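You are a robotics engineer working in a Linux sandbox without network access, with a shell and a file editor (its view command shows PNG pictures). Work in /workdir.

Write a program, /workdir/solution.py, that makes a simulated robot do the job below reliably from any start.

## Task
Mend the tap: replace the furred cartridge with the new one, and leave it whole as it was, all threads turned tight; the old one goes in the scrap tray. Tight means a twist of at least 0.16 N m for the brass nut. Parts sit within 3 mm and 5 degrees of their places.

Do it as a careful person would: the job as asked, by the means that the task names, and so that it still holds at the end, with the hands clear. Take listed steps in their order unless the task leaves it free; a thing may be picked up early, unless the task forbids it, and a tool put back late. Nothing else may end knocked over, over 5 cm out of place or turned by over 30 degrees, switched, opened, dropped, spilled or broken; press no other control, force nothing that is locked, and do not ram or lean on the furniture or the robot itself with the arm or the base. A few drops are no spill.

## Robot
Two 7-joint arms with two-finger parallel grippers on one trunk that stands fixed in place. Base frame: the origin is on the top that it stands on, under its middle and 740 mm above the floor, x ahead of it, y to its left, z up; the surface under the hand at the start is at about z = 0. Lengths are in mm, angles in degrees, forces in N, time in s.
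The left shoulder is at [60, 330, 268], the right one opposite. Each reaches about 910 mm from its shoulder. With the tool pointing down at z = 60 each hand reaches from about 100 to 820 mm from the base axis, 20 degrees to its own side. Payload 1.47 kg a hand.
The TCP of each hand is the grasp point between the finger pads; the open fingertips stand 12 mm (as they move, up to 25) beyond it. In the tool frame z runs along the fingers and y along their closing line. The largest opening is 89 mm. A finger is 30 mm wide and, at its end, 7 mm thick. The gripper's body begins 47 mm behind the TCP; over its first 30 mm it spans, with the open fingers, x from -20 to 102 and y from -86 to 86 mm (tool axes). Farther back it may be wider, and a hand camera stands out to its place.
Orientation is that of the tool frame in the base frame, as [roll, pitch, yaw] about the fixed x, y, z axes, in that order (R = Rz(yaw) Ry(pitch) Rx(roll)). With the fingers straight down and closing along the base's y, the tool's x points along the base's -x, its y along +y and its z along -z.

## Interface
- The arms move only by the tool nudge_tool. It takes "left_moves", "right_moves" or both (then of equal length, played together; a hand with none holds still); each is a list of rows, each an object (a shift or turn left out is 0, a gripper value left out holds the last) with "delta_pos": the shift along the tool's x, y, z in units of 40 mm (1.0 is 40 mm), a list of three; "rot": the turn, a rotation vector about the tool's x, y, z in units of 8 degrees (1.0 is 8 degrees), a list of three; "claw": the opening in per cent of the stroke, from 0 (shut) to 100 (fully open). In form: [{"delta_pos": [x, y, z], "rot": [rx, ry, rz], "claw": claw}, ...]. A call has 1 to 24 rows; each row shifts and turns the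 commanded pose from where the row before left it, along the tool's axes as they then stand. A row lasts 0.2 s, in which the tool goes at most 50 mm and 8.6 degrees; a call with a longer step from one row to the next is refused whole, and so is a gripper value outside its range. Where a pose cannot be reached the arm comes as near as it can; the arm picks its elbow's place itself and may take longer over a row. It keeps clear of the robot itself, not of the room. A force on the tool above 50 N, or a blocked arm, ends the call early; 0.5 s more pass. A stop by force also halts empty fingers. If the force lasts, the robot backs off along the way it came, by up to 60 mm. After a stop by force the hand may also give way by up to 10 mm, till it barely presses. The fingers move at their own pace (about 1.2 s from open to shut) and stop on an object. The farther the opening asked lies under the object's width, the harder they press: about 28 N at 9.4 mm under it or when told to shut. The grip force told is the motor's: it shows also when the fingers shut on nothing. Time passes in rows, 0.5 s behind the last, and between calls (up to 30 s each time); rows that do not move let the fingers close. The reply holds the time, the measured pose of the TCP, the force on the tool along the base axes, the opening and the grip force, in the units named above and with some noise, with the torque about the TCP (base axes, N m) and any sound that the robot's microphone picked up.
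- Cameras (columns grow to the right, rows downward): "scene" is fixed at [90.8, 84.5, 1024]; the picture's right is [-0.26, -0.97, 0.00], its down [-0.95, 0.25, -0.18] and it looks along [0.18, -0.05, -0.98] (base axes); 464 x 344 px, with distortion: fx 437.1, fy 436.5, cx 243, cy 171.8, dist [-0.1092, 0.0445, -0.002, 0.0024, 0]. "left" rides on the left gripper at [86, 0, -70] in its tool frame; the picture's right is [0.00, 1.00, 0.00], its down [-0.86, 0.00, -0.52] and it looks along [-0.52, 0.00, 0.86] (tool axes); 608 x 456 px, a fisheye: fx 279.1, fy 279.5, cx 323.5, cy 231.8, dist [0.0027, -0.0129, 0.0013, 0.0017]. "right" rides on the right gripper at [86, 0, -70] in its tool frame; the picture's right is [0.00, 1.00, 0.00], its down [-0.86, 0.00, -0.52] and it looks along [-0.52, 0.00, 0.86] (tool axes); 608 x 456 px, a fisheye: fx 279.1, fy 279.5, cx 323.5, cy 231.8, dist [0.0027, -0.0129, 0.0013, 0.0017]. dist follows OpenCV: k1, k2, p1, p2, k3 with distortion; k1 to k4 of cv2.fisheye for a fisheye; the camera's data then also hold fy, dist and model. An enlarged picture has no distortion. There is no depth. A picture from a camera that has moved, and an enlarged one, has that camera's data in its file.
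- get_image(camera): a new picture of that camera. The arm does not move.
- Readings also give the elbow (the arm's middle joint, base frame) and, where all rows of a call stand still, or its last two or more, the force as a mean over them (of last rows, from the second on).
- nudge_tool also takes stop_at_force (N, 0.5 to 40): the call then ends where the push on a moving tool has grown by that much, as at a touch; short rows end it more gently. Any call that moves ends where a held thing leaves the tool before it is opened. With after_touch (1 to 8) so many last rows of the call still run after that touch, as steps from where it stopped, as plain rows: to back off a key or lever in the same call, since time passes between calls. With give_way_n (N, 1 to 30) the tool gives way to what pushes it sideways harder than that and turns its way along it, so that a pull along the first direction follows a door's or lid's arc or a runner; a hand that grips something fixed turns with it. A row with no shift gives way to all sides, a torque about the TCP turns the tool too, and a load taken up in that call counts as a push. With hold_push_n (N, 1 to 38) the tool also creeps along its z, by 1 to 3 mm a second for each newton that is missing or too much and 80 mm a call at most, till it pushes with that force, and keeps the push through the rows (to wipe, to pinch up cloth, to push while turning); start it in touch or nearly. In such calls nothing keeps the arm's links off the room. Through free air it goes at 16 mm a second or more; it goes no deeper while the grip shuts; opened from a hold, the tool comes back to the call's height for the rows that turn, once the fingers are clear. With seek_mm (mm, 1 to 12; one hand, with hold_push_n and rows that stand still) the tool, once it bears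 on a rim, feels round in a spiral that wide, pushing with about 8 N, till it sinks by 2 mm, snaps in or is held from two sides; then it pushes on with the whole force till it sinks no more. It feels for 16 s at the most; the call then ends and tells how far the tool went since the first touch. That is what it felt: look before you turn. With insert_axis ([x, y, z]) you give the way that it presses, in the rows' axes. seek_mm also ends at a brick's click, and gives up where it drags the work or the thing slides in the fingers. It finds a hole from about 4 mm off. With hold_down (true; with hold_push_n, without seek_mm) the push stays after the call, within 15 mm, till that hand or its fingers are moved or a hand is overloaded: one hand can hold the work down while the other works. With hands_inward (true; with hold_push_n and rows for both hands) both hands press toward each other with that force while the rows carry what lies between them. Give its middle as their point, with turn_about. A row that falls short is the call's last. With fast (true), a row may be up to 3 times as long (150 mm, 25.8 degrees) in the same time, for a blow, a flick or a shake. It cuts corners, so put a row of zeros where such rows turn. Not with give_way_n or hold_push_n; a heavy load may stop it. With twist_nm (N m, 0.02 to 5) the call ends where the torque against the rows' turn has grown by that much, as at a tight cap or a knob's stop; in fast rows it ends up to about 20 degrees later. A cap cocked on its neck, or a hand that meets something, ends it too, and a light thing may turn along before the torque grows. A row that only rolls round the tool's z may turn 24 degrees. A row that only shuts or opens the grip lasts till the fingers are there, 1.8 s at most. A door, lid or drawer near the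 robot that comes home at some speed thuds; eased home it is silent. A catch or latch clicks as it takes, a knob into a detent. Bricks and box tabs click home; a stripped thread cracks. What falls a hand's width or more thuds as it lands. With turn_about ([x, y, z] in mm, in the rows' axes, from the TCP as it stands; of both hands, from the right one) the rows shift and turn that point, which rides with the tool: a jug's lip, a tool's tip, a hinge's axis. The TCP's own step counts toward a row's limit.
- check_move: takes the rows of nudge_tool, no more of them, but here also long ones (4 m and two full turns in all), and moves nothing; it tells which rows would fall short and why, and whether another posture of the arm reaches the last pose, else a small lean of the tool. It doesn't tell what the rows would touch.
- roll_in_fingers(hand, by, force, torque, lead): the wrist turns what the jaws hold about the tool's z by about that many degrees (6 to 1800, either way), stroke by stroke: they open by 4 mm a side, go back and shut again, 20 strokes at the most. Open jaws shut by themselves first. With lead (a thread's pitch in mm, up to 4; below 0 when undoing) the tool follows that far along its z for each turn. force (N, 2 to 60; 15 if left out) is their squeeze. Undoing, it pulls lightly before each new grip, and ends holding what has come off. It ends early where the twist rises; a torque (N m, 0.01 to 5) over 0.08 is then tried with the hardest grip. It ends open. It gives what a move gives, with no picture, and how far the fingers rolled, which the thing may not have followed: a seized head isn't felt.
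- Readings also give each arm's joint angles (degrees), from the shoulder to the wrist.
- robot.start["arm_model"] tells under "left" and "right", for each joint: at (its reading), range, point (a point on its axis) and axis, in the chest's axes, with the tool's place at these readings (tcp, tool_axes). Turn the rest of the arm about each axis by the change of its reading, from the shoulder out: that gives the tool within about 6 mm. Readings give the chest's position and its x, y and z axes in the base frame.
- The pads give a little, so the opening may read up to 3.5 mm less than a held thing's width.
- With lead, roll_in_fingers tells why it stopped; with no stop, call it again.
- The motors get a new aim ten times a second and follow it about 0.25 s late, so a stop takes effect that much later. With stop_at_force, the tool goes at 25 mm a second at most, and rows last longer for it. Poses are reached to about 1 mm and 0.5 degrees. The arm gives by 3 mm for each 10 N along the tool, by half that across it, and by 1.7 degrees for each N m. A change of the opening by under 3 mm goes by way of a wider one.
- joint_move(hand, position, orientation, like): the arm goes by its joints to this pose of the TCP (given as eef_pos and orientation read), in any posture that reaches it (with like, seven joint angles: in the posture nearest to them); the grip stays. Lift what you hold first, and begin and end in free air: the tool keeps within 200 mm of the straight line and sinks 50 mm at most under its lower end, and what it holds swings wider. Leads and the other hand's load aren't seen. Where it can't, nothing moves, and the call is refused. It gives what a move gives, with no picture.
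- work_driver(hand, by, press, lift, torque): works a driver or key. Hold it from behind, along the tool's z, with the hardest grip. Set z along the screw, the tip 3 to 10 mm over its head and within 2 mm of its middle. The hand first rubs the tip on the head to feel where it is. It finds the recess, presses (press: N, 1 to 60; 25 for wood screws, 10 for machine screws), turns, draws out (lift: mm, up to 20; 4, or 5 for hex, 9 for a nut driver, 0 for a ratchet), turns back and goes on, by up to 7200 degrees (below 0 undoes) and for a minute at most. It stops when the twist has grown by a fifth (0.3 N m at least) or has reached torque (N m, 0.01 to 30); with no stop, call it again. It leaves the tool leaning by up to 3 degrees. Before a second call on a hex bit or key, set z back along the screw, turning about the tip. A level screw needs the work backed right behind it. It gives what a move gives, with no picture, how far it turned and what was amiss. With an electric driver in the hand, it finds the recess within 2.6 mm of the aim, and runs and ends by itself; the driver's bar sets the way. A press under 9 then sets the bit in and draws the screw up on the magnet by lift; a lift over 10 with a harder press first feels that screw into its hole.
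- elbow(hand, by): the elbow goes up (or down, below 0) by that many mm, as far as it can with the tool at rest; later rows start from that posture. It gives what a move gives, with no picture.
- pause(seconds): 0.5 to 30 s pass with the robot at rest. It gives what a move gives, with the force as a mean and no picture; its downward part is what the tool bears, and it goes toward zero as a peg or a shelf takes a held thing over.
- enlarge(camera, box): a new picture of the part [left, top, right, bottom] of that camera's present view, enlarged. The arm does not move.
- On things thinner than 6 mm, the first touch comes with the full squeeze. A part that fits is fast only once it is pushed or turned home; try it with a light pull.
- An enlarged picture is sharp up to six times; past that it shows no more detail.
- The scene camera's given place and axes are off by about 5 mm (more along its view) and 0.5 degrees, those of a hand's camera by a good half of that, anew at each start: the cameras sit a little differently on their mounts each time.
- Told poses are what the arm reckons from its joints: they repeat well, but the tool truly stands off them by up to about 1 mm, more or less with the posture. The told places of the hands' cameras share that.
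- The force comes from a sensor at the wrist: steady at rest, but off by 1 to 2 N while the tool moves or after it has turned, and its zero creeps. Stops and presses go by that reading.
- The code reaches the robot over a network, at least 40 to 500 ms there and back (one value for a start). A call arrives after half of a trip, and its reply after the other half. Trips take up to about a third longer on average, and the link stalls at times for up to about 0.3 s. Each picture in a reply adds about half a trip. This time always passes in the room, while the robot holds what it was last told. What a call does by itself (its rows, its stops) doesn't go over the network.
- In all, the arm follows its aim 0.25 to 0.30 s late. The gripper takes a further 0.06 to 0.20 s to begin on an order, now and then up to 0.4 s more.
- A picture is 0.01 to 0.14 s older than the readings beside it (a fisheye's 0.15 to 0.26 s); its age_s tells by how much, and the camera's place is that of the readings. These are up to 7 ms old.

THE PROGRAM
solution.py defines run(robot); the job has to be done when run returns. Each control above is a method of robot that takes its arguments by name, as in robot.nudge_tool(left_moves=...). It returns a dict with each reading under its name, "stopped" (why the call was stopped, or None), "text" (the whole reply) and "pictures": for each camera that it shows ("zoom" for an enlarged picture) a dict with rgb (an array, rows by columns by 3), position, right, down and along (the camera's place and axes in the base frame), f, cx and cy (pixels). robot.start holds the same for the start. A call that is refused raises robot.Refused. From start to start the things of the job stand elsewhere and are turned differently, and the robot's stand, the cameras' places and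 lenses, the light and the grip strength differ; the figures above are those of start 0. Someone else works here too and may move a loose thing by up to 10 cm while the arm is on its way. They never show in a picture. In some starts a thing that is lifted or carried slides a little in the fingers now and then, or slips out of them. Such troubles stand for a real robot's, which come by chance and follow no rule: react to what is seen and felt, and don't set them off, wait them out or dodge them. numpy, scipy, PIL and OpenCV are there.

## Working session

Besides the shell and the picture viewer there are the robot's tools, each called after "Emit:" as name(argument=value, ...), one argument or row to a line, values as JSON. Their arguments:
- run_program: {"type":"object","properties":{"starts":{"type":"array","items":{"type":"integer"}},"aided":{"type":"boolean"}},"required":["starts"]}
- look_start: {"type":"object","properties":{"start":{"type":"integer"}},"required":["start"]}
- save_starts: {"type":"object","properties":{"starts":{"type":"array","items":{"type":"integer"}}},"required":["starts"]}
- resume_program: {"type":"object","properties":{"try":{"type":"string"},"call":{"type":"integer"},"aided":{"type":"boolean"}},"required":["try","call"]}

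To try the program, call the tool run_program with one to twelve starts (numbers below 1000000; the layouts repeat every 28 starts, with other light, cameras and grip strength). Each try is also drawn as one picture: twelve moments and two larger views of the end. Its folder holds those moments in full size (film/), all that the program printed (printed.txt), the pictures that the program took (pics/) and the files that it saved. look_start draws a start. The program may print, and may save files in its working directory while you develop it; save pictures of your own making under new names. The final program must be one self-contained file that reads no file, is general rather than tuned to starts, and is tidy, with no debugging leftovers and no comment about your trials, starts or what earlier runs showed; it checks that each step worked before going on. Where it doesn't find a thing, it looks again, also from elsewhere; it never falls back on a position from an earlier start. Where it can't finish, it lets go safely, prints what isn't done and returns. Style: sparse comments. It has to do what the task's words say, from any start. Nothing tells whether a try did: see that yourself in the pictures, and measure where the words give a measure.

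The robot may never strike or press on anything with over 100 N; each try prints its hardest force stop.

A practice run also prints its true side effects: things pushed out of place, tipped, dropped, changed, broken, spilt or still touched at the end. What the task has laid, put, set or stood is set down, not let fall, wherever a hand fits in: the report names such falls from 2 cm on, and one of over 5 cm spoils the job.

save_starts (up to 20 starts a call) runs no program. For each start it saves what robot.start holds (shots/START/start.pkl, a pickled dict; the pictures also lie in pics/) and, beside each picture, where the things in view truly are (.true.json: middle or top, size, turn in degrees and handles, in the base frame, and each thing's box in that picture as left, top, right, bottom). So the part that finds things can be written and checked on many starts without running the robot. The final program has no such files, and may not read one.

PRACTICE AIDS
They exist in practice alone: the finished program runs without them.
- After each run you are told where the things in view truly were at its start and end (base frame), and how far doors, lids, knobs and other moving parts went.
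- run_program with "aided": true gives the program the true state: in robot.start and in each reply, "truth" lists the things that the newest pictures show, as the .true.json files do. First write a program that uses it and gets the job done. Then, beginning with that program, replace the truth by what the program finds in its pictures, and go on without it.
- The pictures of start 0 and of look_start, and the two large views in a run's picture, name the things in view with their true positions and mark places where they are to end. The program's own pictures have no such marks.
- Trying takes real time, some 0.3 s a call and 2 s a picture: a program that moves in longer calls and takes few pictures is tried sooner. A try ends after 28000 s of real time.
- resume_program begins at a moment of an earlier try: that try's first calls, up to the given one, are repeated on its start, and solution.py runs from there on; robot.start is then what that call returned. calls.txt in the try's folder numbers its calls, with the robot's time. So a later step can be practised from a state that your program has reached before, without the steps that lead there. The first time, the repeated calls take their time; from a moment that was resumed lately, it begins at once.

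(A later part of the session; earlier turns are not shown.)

```bash
cd /workdir && cat src/c_hand.py src/d_bench.py
```

```text
class Failed(Exception):
    """A step cannot be finished."""


class Retry(Exception):
    """The part is not where it should be; it has to be found and taken again."""


class Hand:
    """Moves in base coordinates, tracking the commanded pose to which the rows are relative."""

    def __init__(self, robot, side):
        self.robot, self.side = robot, side
        self.loaded = self.snapped = False
        self.mount_error = np.zeros(6)
        self.read(robot.start)
        self.aim, self.trust = self.pose, 1
        self.lens = View(robot.start['pictures'][side], self.mount_error)
        self.mount = self.pose.inverse() @ self.lens.told

    def read(self, reply):
        def value(key):
            return np.array(reply[f'{self.side}_{key}'], float)

        self.pose = Pose(value('eef_pos'), Rotation.from_euler('xyz', value('orientation'), degrees=True).as_matrix())
        self.force, self.moment = value('contact_force'), value('moment')
        self.width, self.joints = float(value('width')), value('joint angles')
        self.wrist = self.joints[6]
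        self.snapped |= 'snap' in reply['text']

    def play(self, rows, **options):
        """Returns whether the rows were stopped early."""
        for i in range(0, len(rows), 24):
            reply = self.robot.nudge_tool(**{f'{self.side}_moves': rows[i:i + 24]}, **options)
            self.read(reply)
            stopped = bool(reply['stopped']) or 'out of reach' in reply['text']
            if stopped:
                self.aim, self.trust = self.pose, 0
                break
        if self.loaded and (self.width < 4 or 'left the' in str(reply['stopped'])):
            self.loaded = False
            raise Retry('it slipped out of the fingers')
        return stopped

    def spin(self, start, goal):
        """The turn from start to goal, the way round that suits the wrist's range."""
        spin = turn_of(start.rot.T @ goal.rot)
        if abs(spin[2]) > 60 and abs(self.wrist + spin[2]) > 180:
            spin *= 1 - 360 / np.linalg.norm(spin)
        return spin

    def leg(self, goal, step, eased):
        """Rows for the straight way to goal, which becomes the commanded pose."""
        shift, spin = goal.pos - self.aim.pos, self.spin(self.aim, goal)
        count = max(np.linalg.norm(shift) / step, np.linalg.norm(spin) / 8, 1e-6)
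        tail = [.4, .15, .04] if eased and count > .3 else []
        body = max(count - sum(tail), 0)
        parts = np.array([body / np.ceil(body) for _ in range(int(np.ceil(body)))] + tail)
        rows, rot = [], self.aim.rot
        for part in parts / parts.sum():
            rows.append({'delta_pos': (rot.T @ shift * part / 40).tolist(), 'rot': (spin * part / 8).tolist()})
            rot = rot @ turn(spin * part)
        self.aim = goal
        return rows

    def move(self, goal, via=(), step=40, opening=None, settle=0, free=True, **options):
        """Returns whether it was stopped; free says that the move ends touching nothing."""
        legs = [self.leg(pose, step, False) for pose in via] + [self.leg(goal, step, step > 6)]
        if opening is not None:
            legs[1 if via else 0][0]['claw'] = min(100, opening / .89)
        stopped = self.play(sum(legs, []) + [{'delta_pos': [0, 0, 0]}] * settle, **options)
        if free and not stopped:
            self.trust = min(self.trust + 1, 4)
            self.aim = Pose(goal.pos + (self.pose.pos - goal.pos) / self.trust,
                            goal.rot @ turn(turn_of(goal.rot.T @ self.pose.rot) / self.trust))
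        return stopped

    def swing(self, goal, posture):
        """Go by the joints, into the posture nearest to the given one."""
        angles = Rotation.from_matrix(goal.rot).as_euler('xyz', degrees=True)
        self.read(self.robot.joint_move(hand=self.side, position=goal.pos.tolist(), orientation=angles.tolist(),
                                        like=[float(angle) for angle in posture]))
        self.aim, self.trust = self.pose, 1

    def rise(self, height, **options):
        return self.move(self.aim.shifted(UP * height), **options)

    def roll(self, angle, rise=0., step=22, **options):
        """Turn about the tool's axis; above 0 is clockwise from above."""
        count = max(1, int(np.ceil(abs(angle) / step)))
        self.aim = self.aim @ Pose(-UP * rise, turn(UP * angle))
        return self.play([{'rot': [0, 0, angle / count / 8], 'delta_pos': [0, 0, -rise / count / 40]}] * count, **options)

    def reaches(self, poses):
        rows = [{'delta_pos': (a.rot.T @ (b.pos - a.pos) / 40).tolist(), 'rot': (turn_of(a.rot.T @ b.rot) / 8).tolist()}
                for a, b in zip([self.aim, *poses], poses)]
        rows[0]['rot'] = (self.spin(self.aim, poses[0]) / 8).tolist()
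        return 'fall short' not in self.robot.check_move(**{f'{self.side}_moves': rows})['text']

    def open(self, opening):
        self.loaded = False
        self.play([{'claw': min(100, opening / .89)}])

    def shut(self, width):
        self.play([{'claw': 0}])
        if not width - 4 < self.width < width + 2.5:
            raise Retry('the fingers did not close on it')
        self.loaded = True

    def picture(self):
        return View(self.robot.get_image(camera=self.side)['pictures'][self.side], self.mount_error)

    def zoom(self, point, radius):
        local = (self.pose @ self.mount).inverse()(point)
        size = np.array(self.lens.rgb.shape[1::-1])
        half = np.clip(self.lens.focal[0] * np.arctan(radius / np.linalg.norm(local)), 40, 190)
        middle = np.clip(self.lens.project(self.lens.told(local)), half, size - half)
        box = [int(v) for v in (*(middle - half), *(middle + half))]
        return View(self.robot.enlarge(camera=self.side, box=box)['pictures']['zoom'], self.mount_error)


@dataclass(frozen=True, eq=False)
class Block:
    """An obstacle: a rounded rectangle that reaches up to top."""
    pose: Pose
    half: tuple
    radius: float
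    top: float

    def distance(self, points):
        x, y = (np.abs(points @ axis - self.pose.pos @ axis) - half for axis, half in zip(self.pose.rot.T, self.half))
        return np.sqrt(np.maximum(x, 0) ** 2 + np.maximum(y, 0) ** 2) + np.minimum(np.maximum(x, y), 0) - self.radius


def hull(opening):
    """Points on the outside of the hand and wrist, in the tool frame."""
    half = opening / 2
    points = [(x, s * y, overhang(opening)) for x in range(-15, 16, 6) for y in (half, half + 5, half + 10) for s in (-1, 1)]
    points += [(x, s * y, z) for x in (-20, 20) for y, z in ((half + 40, -15), (86, -47)) for s in (-1, 1)]
    points += [(x, y, -47) for x in (-25, 20, 65, 105) for y in (-45, 0, 45)]
    points += [55 * toward(a) - UP * z for z in (120, 190, 260) for a in range(0, 360, 60)]
    return np.array(points, float)


class Bench:
    """A map of the table, seen from above: its colours and where it is bare."""
    CELL = 4.
    CORNER = np.array([0., -600, 0])
    SIZE = (190, 280)
    CLIPPED = np.log(250)

    def __init__(self, views):
        self.views = views
        i, j = np.indices(self.SIZE)
        self.cells = self.CORNER + self.CELL * np.stack([i, j, 0 * i], -1)
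        colours = np.array([view.colours(self.cells) for view in views])
        warmth = colours[..., 0] - colours[..., 1]
        self.board, self.wood = (np.median(colours[np.abs(warmth - np.nanpercentile(warmth, share)) < .15, :2], 0)
                                 for share in (4, 70))
        self.wood[0] = np.median(colours[(np.abs(colours[..., 1] - self.wood[1]) < .08) & (colours[..., 3] < self.CLIPPED), 0])
        self.level = np.full(self.SIZE, np.nan)
        for view in views:
            level = self.bare(view)
            self.level = np.where(np.isfinite(level), level, self.level)

    def index(self, points):
        cell = np.rint((points - self.CORNER) / self.CELL).astype(int)
        return tuple(np.clip(cell[..., k], 0, self.SIZE[k] - 1) for k in range(2))

    def tones(self, view, points):
        """Warmth (board 0, wood 1), yellowness (red below 0) and log brightness against the bench."""
        colours = view.colours(points)
        # Brightly lit wood overflows the red channel and would pass for yellow.
        glare = (colours[..., 3] > self.CLIPPED) & (np.abs(colours[..., 1] - self.wood[1] - .04) < .17)
        colours[glare, 0] = self.wood[0]
        span, chroma = self.wood - self.board, colours[..., :2] - self.board
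        warmth = chroma @ span / (span @ span)
        plain = colours[..., 2][(np.abs(warmth - 1) < .25) | (np.abs(warmth) < .15)]
        return warmth, chroma @ unit(span[::-1] * [1, -1]), colours[..., 2] - (np.median(plain) if plain.size else 0)

    def bare(self, view):
        """Height of the bare table or board in each cell, NaN where the view shows something else."""
        warmth, yellow, _ = self.tones(view, self.cells + UP * BOARD_TOP / 2)
        plain = np.abs(yellow) < .12
        return np.select([plain & (np.abs(warmth - 1.02) < .34), plain & (np.abs(warmth) < .16)], [0, BOARD_TOP], np.nan)

    def tinted(self, view, tint, height):
        warmth, yellow, light = self.tones(view, self.cells + UP * height)
        return {'red': yellow < -.25,
                'yellow': (yellow > .12) & (warmth > .8),
                'blue': np.clip(-5 * np.nan_to_num(warmth) - .4, 0, 1),
                'chrome': (np.abs(warmth - .42) < .2) & (light > -.5),
                'brown': (warmth > .65) & (light < -.4)}[tint]

    def distance(self, point):
        return np.linalg.norm((self.cells - point) * FLAT, axis=-1)

    def changed(self, view, height):
        """Where the view differs from the survey's picture from the same place; None without such a picture."""
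        for before in self.views:
            if before.told.near(view.told, 6, 2):
                change = view.colours(self.cells + UP * height) - before.colours(self.cells + UP * height)
                change -= np.nanmedian(change, (0, 1))
                return ndimage.binary_opening((np.hypot(change[..., 0], change[..., 1]) > .15) | (np.abs(change[..., 2]) > .4))
        return None

    def foreign(self, view, height):
        """Where the view shows neither table nor board nor tray."""
        warmth, yellow, light = self.tones(view, self.cells + UP * height)
        return (np.abs(warmth - .45) < .25) | (yellow < -.15) | ((light < -.6) & (warmth > .2) & (yellow < .12))

    def spots(self, marks, odds=1.):
        """Places where the marks are densest, the likeliest first."""
        density = ndimage.gaussian_filter(1. * marks, 12 / self.CELL)
        peaks = (density == ndimage.maximum_filter(density, 11)) & (density > .02)
        return self.cells[peaks][np.argsort(-(density * odds)[peaks])]

    def tray(self, view):
        """Pose of the yellow patch that has the tray's size, long side along x."""
        patches = ndimage.binary_fill_holes(ndimage.binary_closing(self.tinted(view, 'yellow', 30), iterations=2))
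        labels, count = ndimage.label(ndimage.binary_opening(patches, iterations=2))
        for label in range(1, count + 1):
            (x, y), sides, angle = cv2.minAreaRect(self.cells[labels == label][:, :2].astype(np.float32))
            if np.abs(np.sort(sides) - [84, 128]).max() < 18:
                return upright([x, y, self.support([x, y, 0], 50)], angle if sides[0] > sides[1] else angle + 90)
        return None

    def support(self, point, radius):
        """Height of what a thing of that radius would stand on at point."""
        near = self.level[self.distance(point) < radius + 30]
        return BOARD_TOP if (near == BOARD_TOP).sum() > (near == 0).sum() else 0.

    def flat_room(self):
        """Distance from each cell to the edge of the table, the board or a thing."""
        return self.CELL * sum(ndimage.distance_transform_edt(ndimage.median_filter(self.level == z, 3)) for z in (0, BOARD_TOP))

    def mark_unknown(self, blocks):
        """Whatever is neither bare nor one of the known blocks counts as tall."""
        known = np.isfinite(self.level) | np.any([block.distance(self.cells) < 30 for block in blocks], 0)
        self.unknown_room = self.CELL * ndimage.distance_transform_edt(~ndimage.binary_opening(~known, iterations=2))

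    def room(self, points, blocks):
        """Least sideways gap between each set of points and anything that stands as high."""
        gaps = np.where(points[..., 2] < 280, self.unknown_room[self.index(points)] + .15 * points[..., 2] - 15, 99)
        for block in blocks:
            low = (points[..., 2] < block.top + 8)
            gaps[low] = np.minimum(gaps[low], block.distance(points[low]))
        return gaps.min(-1)
```

```bash
cd /workdir && sed -n 1,345p src/e_job.py
```

```text
GOOD = .45  # share of a shape's edges that a picture has to show
LOW, HIGH = 112., 220.  # heights that clear the loose things, and the tap
YAWS = range(-90, 166, 15)
LOOKOUTS = ((330, 60), (330, -220), (260, -80), (400, -80), (330, 230), (400, -380))
PARKING = np.array([340., -200, 0])  # parts are set down in free places round here
SHOULDER = np.array([60., -330, 0])
ASIDE = Pose(np.array([260., 560, 400]), down(180))
HANDOVER = upright([370, -6, 344], 90)  # of the lever, its handle toward the left hand
HANDOVER_POSTURE = (3, -22, -14, 150, 80, 95)


class Job:
    def __init__(self, robot):
        self.hand, self.spare = Hand(robot, 'right'), Hand(robot, 'left')
        self.on_tap = [OLD, NUT, SHROUD, LEVER, CAP]
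        self.where = {}
        self.strays, self.bumps = [], []
        self.sight_errors = [0.]
        self.bench = self.tap = self.tray = None
        self.part = self.held = None
        self.tap_lost = False

    # Getting about

    def blocks(self, but=None):
        tap = [Block(self.tap, (75, 70), 2, PLATE_TOP), Block(self.tap @ upright(90 * X), (70, 0), 15, 140)]
        stand = [Block(upright(10 * X), (15, 0), 45, 400), *(Block(upright([60, y, 0]), (0, 0), 68, 400) for y in (-330, 330))]
        return [*tap, *stand, *self.tray_walls(), *self.strays, *self.part_blocks(but)]

    def tray_walls(self):
        return [Block(self.tray @ upright(side * middle), half, 4, self.tray.pos[2] + 30)
                for middle, half in ((40 * Y, (62, 0)), (62 * X, (0, 40))) for side in (-1, 1)]

    def part_blocks(self, but):
        blocks = [Block(self.tap, (0, 0), 28, 205)]
        for part, pose in self.where.items():
            if part is but:
                continue
            middle, radius = pose(part.middle), part.shape.radius
            if part.quarters(pose) == 1 and part is not LEVER:
                blocks.append(Block(upright(middle, heading(pose.rot[:, 2])), (part.middle[2], radius), 0, part.top(pose)))
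            else:
                blocks.append(Block(upright(middle, pose.yaw), (part.middle[0], 0), radius, part.top(pose)))
        return blocks

    def over_tap(self, pose):
        return np.linalg.norm((pose.pos - self.tap.pos) * FLAT) < 15

    def above(self, tool, floor=None):
        """The pose, raised until the hand and its load clear the floor height, or else what stands near."""
        load = [self.held(self.part.corners)] if self.part else []
        points = tool(np.vstack([hull(24), hull(70), *load]))
        lowest = points[:, 2].min()
        if floor is None:
            floor = LOW if self.bench.room(points + UP * (LOW - lowest), self.blocks(but=self.part)) > 20 else HIGH
        return tool.shifted(UP * max(floor - lowest, 0))

    def go(self, tool, opening=None):
        """Up, across and down to the pose, no higher than the things on the way ask for."""
        hand, start = self.hand, self.hand.aim
        shift, spin = (tool.pos - start.pos) * FLAT, hand.spin(start, tool)
        shares = np.linspace(0, 1, int(max(np.linalg.norm(shift) / 34, np.linalg.norm(spin) / 8)) + 2)
        path = [Pose(start.pos * FLAT + share * shift, start.rot @ turn(share * spin)) for share in shares]
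        floors = ndimage.maximum_filter1d([self.above(pose).pos[2] for pose in path], 3)
        slope = np.interp(shares, (0, 1), np.maximum(floors[[0, -1]], (start.pos[2], tool.pos[2])))
        *via, end = (pose.at(height) for pose, height in zip(path, np.maximum(floors, slope)))
        level = end.pos[2] < tool.pos[2] + 3
        stopped = hand.move(tool if level else end, via, opening=opening, settle=2 * level)
        if not level and not stopped:
            stopped = hand.move(tool, step=5, settle=2, stop_at_force=12)
        if stopped or np.linalg.norm(hand.pose.pos - tool.pos) > 12:
            raise Retry('the hand did not get there')

    def reaches(self, poses):
        """With the wrist low and close to the shoulder, the forearm would come down on the bench."""
        wrists = np.array([pose(-250 * UP) for pose in poses])
        cramped = (wrists[:, 2] < 200) & (np.linalg.norm((wrists - SHOULDER) * FLAT, axis=1) < 275)
        return not cramped.any() and self.hand.reaches([self.above(poses[0]), *poses])

    def easiest(self, tools, costs, part, floor=0.):
        """Index of the reachable tool pose that best trades room round the hand against cost."""
        hulls = np.array([tool(hull(part.span(self.where[part], tool) + 16)) for tool in tools])
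        room = self.bench.room(hulls, self.blocks(but=part))
        sunk = np.maximum(floor - hulls[..., 2].min(1), 0)
        bumped = np.array([sum(tool.near(bump, 5, 20) for bump in self.bumps) for tool in tools])
        for i in np.argsort(costs + 60 * bumped + 10 * (np.maximum(5 - room, 0) + sunk) - np.minimum(room, 25))[:40]:
            if self.reaches([tools[i]]):
                return i
        raise Failed(f'the {part.name} is out of reach')

    def free_places(self, cloud, part):
        """Bare, level places with room round the points of cloud, the handiest first."""
        bench = self.bench
        places = (bench.cells + UP * bench.level[..., None])[::3, ::3][bench.flat_room()[::3, ::3] > part.extent + 10]
        reach = np.linalg.norm((places - SHOULDER) * FLAT, axis=1)
        places = places[(reach > 235) & (reach < 620) & (places[:, 0] > 140) & (places[:, 0] < 570)]
        blocks, options = self.blocks(but=part), []
        for yaw in (self.tap.yaw, *YAWS[::2]):
            room = bench.room(places[:, None] + upright(0 * X, yaw)(cloud), blocks)
            cost = np.linalg.norm(places - PARKING, axis=1) + abs(wrap(yaw - self.tap.yaw)) - 12 * np.minimum(room, 32)
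            options += [(c, place, yaw) for c, place, r in zip(cost, places, room) if r > 8]
        options = sorted(options, key=lambda option: option[0])[:400]
        return [upright(place, yaw) for _, place, yaw in options[::len(options) // 41 + 1]]

    # Looking

    def lookouts(self, near=None, surveyed_first=False):
        """Wide views of the bench: of the given point, from the two places of the survey, and from others."""
        close = [] if near is None else [near[:2] + [55, 0]]
        surveyed = sorted(LOOKOUTS[:2], key=lambda place: np.linalg.norm(place - close[0]) if close else 0)
        for x, y in (*(surveyed + close if surveyed_first else close + surveyed), *LOOKOUTS[2:]):
            arm = np.array([np.clip(x, 240, 420), max(y, -400), 0]) - SHOULDER
            tool = Pose(SHOULDER + arm * min(1, 550 / np.linalg.norm(arm)) + UP * 400, down(165) @ turn(20 * Y))
            self.hand.move(tool, [self.above(self.hand.aim, HIGH)], opening=None if self.part else 89, settle=1)
            yield self.hand.picture()

    def survey(self):
        self.spare.move(ASIDE)
        views = []
        for view in self.lookouts():
            views.append(view)
            if len(views) < 2:
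                continue
            self.bench = Bench(views)
            self.tray = self.bench.tray(view) or self.bench.tray(views[0])
            if self.tray:
                break
        else:
            raise Failed('the scrap tray was not found')
        self.find_tap(views[0])
        self.calibrate()
        for view in views:
            view.remount(self.hand.mount_error)
        self.bench = Bench(views)
        self.bench.mark_unknown(self.blocks())
        self.search(NEW, self.tray.pos)
        self.bench.mark_unknown(self.blocks())

    def find_tap(self, first):
        """By its red cap."""
        def red_spots(view):
            return [spot for spot in self.bench.spots(self.bench.tinted(view, 'red', 203)) if spot[0] > 140][:3]

        for view in self.lookouts(next(iter(red_spots(first)), None)):
            for spot in red_spots(view):
                close = self.hand.zoom(spot + UP * 170, 120)
                fit = close.fit(HEAD, upright(spot), (7, 7, 3, 0, 0, 0))
                if fit.match > .35:
                    turns = [upright(fit.pose.pos, yaw) for yaw in range(0, 360, 4)]
                    self.place_tap(close.best_fit([PLATE, *stack_of([SHROUD, LEVER, CAP])], turns, (1, 1, 1, 0, 0, 2)).pose)
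                    return
        raise Failed('the tap was not found')

    def calibrate(self):
        """Find how the camera sits on its mount, by viewing the tap from several sides and heights."""
        sights = []
        for yaw, height in ((160, 400), (160, 265), (40, 265), (-80, 265), (40, 400), (self.tap.yaw, 265)):
            self.hand.move(Pose(self.tap.pos + UP * height, down(yaw)), settle=2)
            view = self.hand.zoom(self.tap(UP * 185), 48)
            fit = view.fit(HEAD, self.tap, (5, 5, 4, 0, 0, 0))
            if fit.match > .4:
                sights.append((view, view.camera.inverse()(fit.pose(UP * 195))))
        if len(sights) < 4:
            raise Failed('the tap cannot be seen well enough')

        def misfit(values):
            out = [values[:3] / 3, values[3:6] / .3, [(values[8] - 195) / .7]]
            for view, seen in sights:
                view.remount(values[:6])
                miss = view.camera.inverse()(values[6:]) - seen
                along = miss @ unit(seen)
                out += [(miss - along * unit(seen)) / .15, [along / .8]]
            return np.concatenate(out)

        values = least_squares(misfit, np.r_[np.zeros(6), self.tap(UP * 195)], loss='soft_l1').x
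        self.hand.mount_error = values[:6]
        self.place_tap(Pose(values[6:], self.tap.rot))

    def place_tap(self, pose):
        self.tap = upright(pose.pos * FLAT, pose.yaw)
        self.where.update({part: self.tap.shifted(UP * part.seat) for part in self.on_tap})

    def sight_tap(self):
        """Update the tap's pose from close by; returns the view."""
        stack = [NECK, *stack_of(self.on_tap)]
        view = self.hand.zoom(self.tap(UP * (stack[-1][1] + stack[-1][0].height - 15)), 55)
        fit = view.fit(stack, self.tap, (2.5, 2.5, .4, 0, 0, 0))
        if fit.match < .27:
            self.tap_lost = True
            raise Retry('the tap is not where it was')
        plate = view.refine([PLATE], fit.pose, (1, 1, 2, 0, 0, 2), reach=3)
        self.place_tap(Pose(fit.pose.pos, plate.pose.rot if plate.match > .15 else self.tap.rot))
        return view

    def find_tap_again(self):
        stack = [PLATE, NECK, *stack_of(self.on_tap)]
        turns = [upright(self.tap.pos, self.tap.yaw + yaw) for yaw in range(-40, 41, 5)]
        for _ in self.lookouts(self.tap.pos):
            fit = self.hand.zoom(self.tap(UP * 100), 200).best_fit(stack, turns, (55, 55, 0, 0, 0, 3))
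            if fit.match > .3:
                self.place_tap(fit.pose)
                self.tap_lost = False
                return
        raise Failed('the tap is no longer seen')

    def identify(self, part, point, sure):
        """The best fit of the part to what lies in line with the point, at rest on the level or else sloping."""
        view = self.hand.zoom(point, part.extent + 45)
        ray = view.camera.pos - point
        raised = min(block.distance(point) for block in (self.blocks()[0], *self.tray_walls())) < 30
        play, fits = (8 + part.extent / 4,) * 2 + (5, 5, 5, 5), []
        for sloping, floor in product((False, True), (6, 40) if raised else (6,)):
            rests = [rest.shifted(UP * floor) for rest in part.rests(sloping)]
            rests = [rest.shifted(FLAT * (point + ray * (rest(part.middle) - point)[2] / ray[2])) for rest in rests]
            fit = view.best_fit(part.stack, rests, play)
            fits.append(Fit(fit.pose, fit.match - .04 * sloping))
            if fit.match > sure:
                break
        return best(fits)

    def search(self, part, near, misses=()):
        """Look for the part all over the bench: by its colour and by what has changed, then by its edges."""
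        bench = self.bench
        allowed = np.all([block.distance(bench.cells) > 5 for block in self.part_blocks(part)], 0)
        odds = np.where(bench.unknown_room > 0, 1, .2) / (1 + (bench.distance(near) / 150) ** 2)
        height = min(part.shape.height, 25) + 4
        fits, sure = [], .5 if part is LEVER else .62
        for count, view in enumerate(self.lookouts(near, surveyed_first=part is not NEW)):
            self.tray = bench.tray(view) or self.tray
            marks, changed = bench.tinted(view, part.tint, height), bench.changed(view, height)
            if changed is not None:
                marks = marks + .5 * (changed & bench.foreign(view, height))
                odds[~ndimage.binary_dilation(changed, iterations=3)] *= .1
            for spot in bench.spots(marks * allowed, odds)[:3]:
                fit = self.identify(part, spot + UP * height, sure)
                core = fit.pose(part.core)
                fits.append(Fit(fit.pose, fit.match * .7 ** sum(np.linalg.norm(core - miss(part.core)) < 12 for miss in misses)))
                odds[bench.distance(spot) < 35] *= .4
                if fits[-1].match > sure:
                    break
            if fits and best(fits).match > max(sure - .03 - .04 * count, .4):
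                self.where[part] = best(fits).pose
                self.strays = [block for block in self.strays if block.distance(self.where[part].pos) > 20]
                return
            odds[ndimage.binary_erosion(np.isfinite(bench.bare(view)), iterations=4)] *= .2
        raise Failed(f'the {part.name} was not found')

    def look_at(self, part, pose):
        """The part's pose if it is near the given one, either way up; else None."""
        view = self.hand.zoom(pose(part.middle), part.extent + 16)
        guesses = [pose, pose.at(part.entry - 4) if self.over_tap(pose) else part.flipped(pose)]
        fit = best(view.measure(part, guess, (5, 5, depth, 1.5, 1.5, 4)) for guess in guesses for depth in (.8, 3))
        if not self.over_tap(pose) and (fit.match < .55 or part.slopes(fit.pose)):
            guesses = [guess.turned(by, part.middle) for guess in guesses for by in product((-12, -6, 0, 6, 12), repeat=3)]
            fit = best([fit, view.best_fit(part.stack, guesses, (8, 8, 5, 4, 4, 4))])
        return fit.pose if fit.match > GOOD else None

    def look_in_hand(self):
        """Measure how the part sits in the fingers; returns whether it was made out."""
        part, hand = self.part, self.hand
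        view = hand.zoom((hand.pose @ self.held)(part.middle), part.extent + 16)
        tool = view.told @ hand.mount.inverse()
        fits = []
        for pitch in (0, 8, -8, 16, -16, 25, -25, 35, -35):
            fits.append(view.measure(part, tool @ pitched(pitch) @ self.held, (5, .8, 6, .5, 4, 2), tool.rot))
            if fits[-1].match > .55:
                break
        if best(fits).match < .4:
            return False
        held = tool.inverse() @ best(fits).pose
        # Where nothing slid, the shift along x is the steady error between a view from above and one in the hand.
        if np.abs(held.pos - self.held.pos).max() < 2:
            self.sight_errors.append(held.pos[0] - self.held.pos[0])
        self.held = held.shifted(-X * np.median(self.sight_errors))
        return True

    def is_bare(self, place, radius):
        """Look whether the place is still free; what lies there becomes an obstacle."""
        covered = ndimage.binary_opening(np.isnan(self.bench.bare(self.hand.picture())), iterations=2)
        taken = covered & (self.bench.distance(place) < radius)
        if taken.any():
            self.strays.append(Block(upright(self.bench.cells[taken].mean(0)), (0, 0), 45, 95))
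        return not taken.any()

    def sight_tray(self):
        """Update the tray's pose; returns how far it has moved."""
        old, tray = self.tray, self.bench.tray(self.hand.picture())
        if not tray:
            tray = next(filter(None, map(self.bench.tray, self.lookouts(old.pos))), None)
        if not tray:
            raise Failed('the scrap tray is no longer seen')
        self.tray = tray
        return np.linalg.norm(tray.pos - old.pos)

    def in_tray(self, part):
        x, y, z = self.tray.inverse()(self.where[part](part.core))
        return abs(x) < 52 and abs(y) < 30 and z < 36

    # Taking and setting down

    def grips(self, part, pose):
        """Tool poses that grip the part, and how awkward each one is."""
        level, tilt = part.levelled(pose, pose.yaw), part.tilt(pose)
        ways = [(upright(0 * X), 0), (upright(8 * X), 18), (upright(-8 * X), 22)]
        ways += [(pitched(angle).shifted(-5 * UP), 30) for angle in (-20, 20)]
        grips = [(tilt @ tool @ way, cost + extra)
                 for way, extra in ways for tool, cost in part.grips(level, (pose.yaw, self.tap.yaw, *YAWS))]
        return [tool for tool, _ in grips], np.array([cost + max(150 - tool.lean, 0) for tool, cost in grips])

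    def hover(self, part):
        """Bring the open hand over the part; returns the pose from which to grip it."""
        misses = []
        for _ in range(6):
            if self.tap_lost:
                self.find_tap_again()
            pose = self.where[part]
            tools, costs = self.grips(part, pose)
            choice = 0 if self.over_tap(pose) else self.easiest(tools, costs, part, pose(part.corners)[:, 2].min())
            tool = tools[choice]
            sight = tool @ upright(X * (tool.inverse()(pose(part.middle))[0] - part.middle[0]))
            back = (max(part.top(pose) + 48, LOW + 26) - sight.pos[2]) / sight.rot[2, 2]
            sight = sight @ upright(back * UP)
            self.go(sight if self.over_tap(pose) else self.above(sight), part.span(pose, tool) + 16)
            seen = self.look_at(part, pose)
            if seen:
                self.where[part] = seen
                if seen.near(pose, 20, 20) and part.quarters(seen) == part.quarters(pose):
                    return self.grips(part, seen)[0][choice]
            elif part in self.on_tap:
                self.tap_lost = True
            else:
                misses.append(pose)
                self.search(part, pose.pos, misses)
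        raise Failed(f'the {part.name} cannot be made out')

    def grasp(self, part, tool):
        """Come in along the fingers and shut them; a touch shortly before the end only ends the way early."""
        hand, pose = self.hand, self.where[part]
        hand.move(tool @ upright(UP * (hand.aim.pos[2] - tool.pos[2]) / tool.rot[2, 2]), step=20)
        if hand.move(tool, step=5, settle=1, stop_at_force=8):
            if not hand.pose.near(tool, 6, 3):
                self.bumps.append(tool)
                raise Retry('the fingers met something')
            hand.move(hand.aim @ upright(-1.5 * UP), step=2)
        hand.shut(part.span(pose, tool))
```

```bash
cd /workdir && sed -n 345,700p src/e_job.py
```

```text
        hand.shut(part.span(pose, tool))
        tilt = part.tilt(pose)
        self.part, self.held = part, hand.pose.inverse() @ tilt @ part.levelled(pose, (tilt.inverse() @ tool).yaw)

    def draw_off(self):
        """Pull the held part gently off the tap, if it is on it; returns False if it is stuck."""
        hand, part = self.hand, self.part
        pose = hand.aim @ self.held
        if not self.over_tap(pose) or pose.pos[2] > part.entry + 4:
            return True
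        pull = {'step': 2, 'stop_at_force': 20} if part is CAP else {'step': 3, 'stop_at_force': 14}
        return not hand.rise(part.entry + 6 - pose.pos[2], free=False, **pull)

    def take(self, part, tool):
        self.grasp(part, tool)
        if part is NUT and self.over_tap(self.where[part]):
            self.unscrew()
        if part in self.on_tap:
            self.on_tap.remove(part)
        if not self.draw_off():
            self.release()
            raise Retry('it sticks')

    def release(self):
        hand = self.hand
        self.where[self.part] = hand.pose @ self.held
        hand.open(hand.width + 16)
        self.part = self.held = None

    def set_down(self, place):
        """Lower the held part to that pose under it until it rests, and let go."""
        hand = self.hand
        seen = self.look_in_hand()
        tool = place @ self.held.inverse()
        if not hand.move(tool.shifted(UP * (12 if seen else 35)), step=5, stop_at_force=8):
            if not hand.move(tool.shifted(-UP * 14), step=1.6, stop_at_force=3, free=False):
                raise Retry('it found no rest')
        if hand.pose.pos[2] > tool.pos[2] + 15 and seen:
            self.strays.append(Block(place, (0, 0), 45, 95))
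            raise Retry('something lies under it')
        self.release()

    def park(self, part, then=()):
        """Set the part down in the open, where the hand can also go through the poses of then."""
        rest = part.rest(part.quarters(Pose(0 * X, down(0)) @ self.held))
        cloud = [pose(hull(part.opening)) for pose in (rest @ self.held.inverse(), part.grips(rest, [0])[0][0], *then)]
        cloud += [[part.extent * r * toward(a) for a in range(0, 360, 30) for r in (.4, .9)]]
        for _ in range(5):
            for place in self.free_places(np.vstack(cloud), part):
                tool, path = place @ rest @ self.held.inverse(), [place @ pose for pose in then]
                if all(self.reaches(poses) for poses in ([tool], path) if poses):
                    break
            else:
                break
            beside = [tool @ upright(side * (part.extent + 55) * Y) for side in (-1, 1)]
            self.go(self.above(min(beside, key=lambda pose: np.linalg.norm(pose.pos[:2] - [300, -100]))))
            if self.is_bare(place.pos, part.extent + 6):
                self.go(self.above(tool))
                self.set_down(place @ rest)
                return place
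        raise Failed(f'there is no room for the {part.name}')

    def tip_up(self, part):
        """Set the held part down and stand it upright, by quarter turns of a leaning hand."""
        hand, turns = self.hand, []
        up, back = upright(40 * UP), upright(-60 * UP)
        for quarters in range(part.quarters(self.where[part]), 0, -1):
            before, after = part.rest(quarters), part.rest(quarters - 1)
            first, second = (rest(part.core)[2] + 11 for rest in (before, after))
            pick = Pose(np.array([max(second, 25) - after(part.middle)[2], 0, max(first, 30.5)]), down(0) @ turn(-20 * Y))
            turns.append((before, after, pick, after @ before.inverse() @ pick))
        place = self.park(part, [pose for *_, pick, stand in turns for pose in (pick, up @ stand, stand, stand @ back)])
        for before, after, pick, stand in turns:
            self.go((place @ pick).at(LOW + 30), part.opening)
            seen = self.look_at(part, self.where[part])
            found = seen and part.levelled(seen, place.yaw) @ before.inverse()
            if not found or found.lean > 5 or abs(wrap(found.yaw - place.yaw)) > 30:
                raise Retry('it has not stayed as it was put')
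            place = found.at(place.pos[2])
            self.where[part] = place @ before
            self.grasp(part, place @ pick)
            if hand.move(place @ up @ stand, [place @ up @ pick]):
                raise Retry('the arm met something')
            self.set_down(place @ after)
            hand.move(hand.aim @ back, step=15)
        self.go(self.above(Pose(hand.aim.pos, down(place.yaw))))

    def turn_over(self, part):
        """Pass the lever to the other hand, which rolls it over by its handle, and take it back."""
        hand, spare = self.hand, self.spare
        quarters = part.quarters(self.where[part])
        self.go(HANDOVER @ part.rest(quarters) @ self.held.inverse())
        self.look_in_hand()
        lever = hand.pose @ self.held
        handle = lever @ Pose(np.array([74, 0, 14]), turn(-90 * Y))
        back, posture = upright(-70 * UP), spare.joints
        try:
            spare.swing(handle @ back, (*HANDOVER_POSTURE, 90 * quarters - 129))
            if spare.move(handle, step=5, opening=50, settle=1, stop_at_force=8):
                raise Retry('the other hand did not get there')
            spare.shut(18)
            lever = spare.pose.inverse() @ lever
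            self.release()
            hand.move(self.above(HANDOVER @ upright(-part.middle * FLAT, 180) @ part.grip, HANDOVER.pos[2] + 55),
                      [hand.aim @ upright(-40 * UP)], opening=part.opening, settle=1)
            spare.roll(90 * quarters, step=12)
            self.where[part] = self.look_at(part, spare.pose @ lever) or spare.pose @ lever
            self.grasp(part, upright(self.where[part].pos, hand.aim.yaw) @ part.grip)
        finally:
            spare.open(50)
            spare.move(spare.aim @ back, step=15)
            spare.swing(ASIDE, posture)
        self.park(part)

    def scrap(self, part):
        for _ in range(4):
            floors = [self.tray @ upright(UP * TRAY_FLOOR, yaw) for yaw in (90, 270, 60, 120, 240, 300)]
            tools = [floor @ self.held.inverse() for floor in floors]
            costs = np.array([abs(wrap(tool.yaw - self.tap.yaw)) / 20 for tool in tools])
            choice = self.easiest(tools, costs, part)
            self.go(self.above(tools[choice], HIGH))
            if self.sight_tray() < 12:
                self.hand.move(self.above(tools[choice]))
                self.set_down(upright(self.tray.pos + UP * TRAY_FLOOR, floors[choice].yaw))
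                self.hand.rise(85, settle=2)
                seen = self.look_at(part, self.where[part])
                self.where[part] = seen or self.where[part]
                self.hand.move(self.above(self.hand.aim, HIGH), settle=1)
                self.sight_tray()
                if not seen or not self.in_tray(part):
                    raise Retry('it is not seen in the tray')
                return
        raise Failed('the tray does not stay in place')

    # Work on the tap

    def regrip_nut(self, axis, height, wrist):
        """Open, turn the wrist back to that angle and grip the nut again, centred on its axis."""
        hand = self.hand
        hand.open(62)
        hand.move(upright(axis * FLAT + UP * height, hand.aim.yaw) @ NUT.grip, step=2)
        hand.roll(wrist - hand.wrist)
        hand.shut(NUT.width)
        self.held = NUT.grip.inverse()

    def unscrew(self):
        hand, nut = self.hand, self.where[NUT].pos
        height = nut[2]
        for _ in range(11):
            if height > 130.7:
                start = hand.aim
                if not hand.rise(4, step=1, stop_at_force=4, free=False):
                    return
                hand.move(start, step=2, free=False)
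            self.regrip_nut(nut, height, 110)
            if not hand.roll(-240, rise=1, **({'step': 10, 'twist_nm': .2} if height > 130 else {})):
                height = min(height + 1, 132.5)
                continue
            # A nut that has caught on the first thread comes free only after it has been turned in a little.
            self.regrip_nut(nut, height, -60)
            hand.roll(160, rise=-.7, step=10, twist_nm=.14)
        raise Failed('the nut does not come off')

    def tighten(self):
        hand = self.hand
        height = (hand.pose @ self.held).pos[2]
        for stroke in range(12):
            self.regrip_nut(self.tap.pos, height, -130)
            if stroke == 0:
                hand.rise(-1.2, step=1, free=False)
            wrist = hand.wrist
            if hand.roll(230, rise=-1, step=10, twist_nm=.14) and self.draw_tight():
                return
            height = max(height - (hand.wrist - wrist) / 240, NUT.seat)
        raise Retry('the nut does not draw tight')

    def draw_tight(self):
        """Turn on in small steps, reading the twist against that of the open hand."""
        hand = self.hand
        hand.open(62)
        zero = hand.moment[2]
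        hand.shut(NUT.width)
        for _ in range(14):
            hand.roll(3, step=1.5)
            if hand.moment[2] - zero > .25:
                return True
        return False

    def lower(self, part, tool):
        """Slide the held part onto the tap; returns whether it got down to its seat."""
        hand = self.hand
        hand.move(tool.at(hand.aim.pos[2]), step=10)
        if hand.move(tool.shifted(UP * (part.entry - part.seat + 4)), step=5, settle=1, stop_at_force=8):
            return False
        for _ in range(4):
            hand.move(tool.shifted(-UP * 8), step=1 if part is CAP else 1.5, stop_at_force=12, free=False)
            if hand.pose.pos[2] - tool.pos[2] < (7 if part is NUT else 3.5):
                return True
            # It bears on a chamfer, whose sideways push points to the middle.
            caught, force = hand.pose, hand.force
            hand.rise(-3, step=1, settle=2, free=False)
            tool = caught.at(tool.pos[2]).shifted(1.2 * unit((hand.force - force) * FLAT))
            hand.move(tool.at(caught.pos[2] + 2), step=1.5, free=False)
        return False

    def press_cap(self):
        """Push the cap home with the shut fingertips."""
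        hand = self.hand
        touch = CAP.seat + CAP.shape.height + overhang(0)
        hand.move(hand.aim.at(touch + 14), step=10)
        hand.open(0)
        hand.move(hand.aim.at(touch - 8), step=1, stop_at_force=20, free=False)
        hand.move(hand.aim.at(touch + 8), step=3)

    def mount(self, part):
        hand = self.hand
        hand.snapped = False
        for _ in range(3):
            self.go(self.above(self.tap @ self.held.inverse() @ upright([-25, -48 * (part is LEVER), 0]), HIGH))
            if not self.look_in_hand() or self.held.lean < 170 or self.held.pos[2] < part.grip.pos[2] - 2:
                raise Retry('it has shifted in the fingers')
            view = self.sight_tap()
            axis = self.tap
            if part in (LEVER, CAP):
                axis = view.refine([STEM], axis, (.5, .5, 0, 0, 0, 0), reach=.8).pose
            if self.lower(part, axis.shifted(UP * part.seat) @ self.held.inverse()):
                break
            if not self.draw_off():
                raise Retry('it sticks')
        else:
            raise Retry('it does not go on')
        if part is NUT:
            self.tighten()
        self.release()
        if part is CAP and not hand.snapped:
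            self.press_cap()
        hand.move(hand.aim.at(252), step=20, opening=part.opening, settle=2)
        seat = self.tap.shifted(UP * part.seat)
        seen = self.look_at(part, seat)
        if not seen:
            raise Retry('it is not seen on the tap')
        self.where[part] = seen
        if seen.pos[2] - part.seat > 1.5 or seen.lean > 4.5 or (part is CAP and not hand.snapped):
            raise Retry('it is not home')
        self.on_tap.append(part)

    def align_lever(self):
        """Returns whether the lever already points along the spout."""
        tool = self.hover(LEVER)
        error = wrap(self.where[LEVER].yaw - self.tap.yaw)
        if abs(error) >= 2:
            self.grasp(LEVER, tool)
            self.hand.roll(error, step=3)
            self.release()
        return abs(error) < 2

    # The job

    def let_go(self):
        """Set down whatever is still held, lift the open hand clear, and find what has slipped."""
        hand, part = self.hand, self.part
        if hand.loaded and self.draw_off():
            self.park(part)
        lost = self.part and hand.pose @ self.held
        self.part = self.held = None
        hand.open(max(hand.width + 8, part.opening if part else 0))
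        hand.move(self.above(hand.aim, HIGH), step=20)
        if lost and self.over_tap(lost):
            self.where[part] = upright(self.tap.pos + UP * part.seat, lost.yaw)
        elif lost:
            self.search(part, lost.pos)

    def stand_clear(self):
        hand = self.hand
        if hand.loaded:
            hand.move(hand.aim.at(0), step=5, stop_at_force=4, free=False)
            self.release()
        hand.move(self.above(hand.aim, HIGH + 90))

    def transfer(self, part, deliver):
        """Take the part and deliver it, or first set it upright; returns whether it was delivered."""
        tool = self.hover(part)
        if part is OLD and self.in_tray(part):
            return True
        self.take(part, tool)
        quarters = part.quarters(self.where[part])
        if not quarters and self.held.near(part.grip.inverse(), 12, 12):
            deliver(part)
            return True
        if quarters and part is not LEVER:
            self.tip_up(part)
        elif quarters and self.held.rot[0, 0] < 0 and not part.by_handle(self.where[part], tool):
            self.turn_over(part)
        else:
            self.park(part)
        return False

    def persist(self, name, attempt):
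        troubled = False
        for _ in range(12):
            try:
                if troubled:
                    self.let_go()
                troubled = False
                if attempt():
                    return
            except Retry as trouble:
                print(f'{name}: {trouble}; trying again')
                troubled = True
        raise Failed('too many tries came to nothing')

    def steps(self):
        yield 'stand the new cartridge up', lambda: not NEW.quarters(self.where[NEW]) or self.transfer(NEW, self.park)
        for part in (CAP, LEVER, SHROUD, NUT):
            yield f'take off the {part.name}', partial(self.transfer, part, self.park)
        yield 'put the furred cartridge in the tray', partial(self.transfer, OLD, self.scrap)
        for part in (NEW, NUT, SHROUD, LEVER, CAP):
            yield f'fit the {part.name}', partial(self.transfer, part, self.mount)
        yield 'point the lever along the spout', self.align_lever


def run(robot):
    job = Job(robot)
    steps = list(job.steps())
    try:
        job.survey()
        while steps:
            job.persist(*steps[0])
            steps.pop(0)
    except (Failed, Retry, robot.Refused) as trouble:
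        print(f'Stopped: {trouble}. Not done: ' + ', '.join(name for name, _ in steps))
        with suppress(Failed, Retry, robot.Refused):
            job.let_go()
    with suppress(Retry, robot.Refused):
        job.stand_clear()
```

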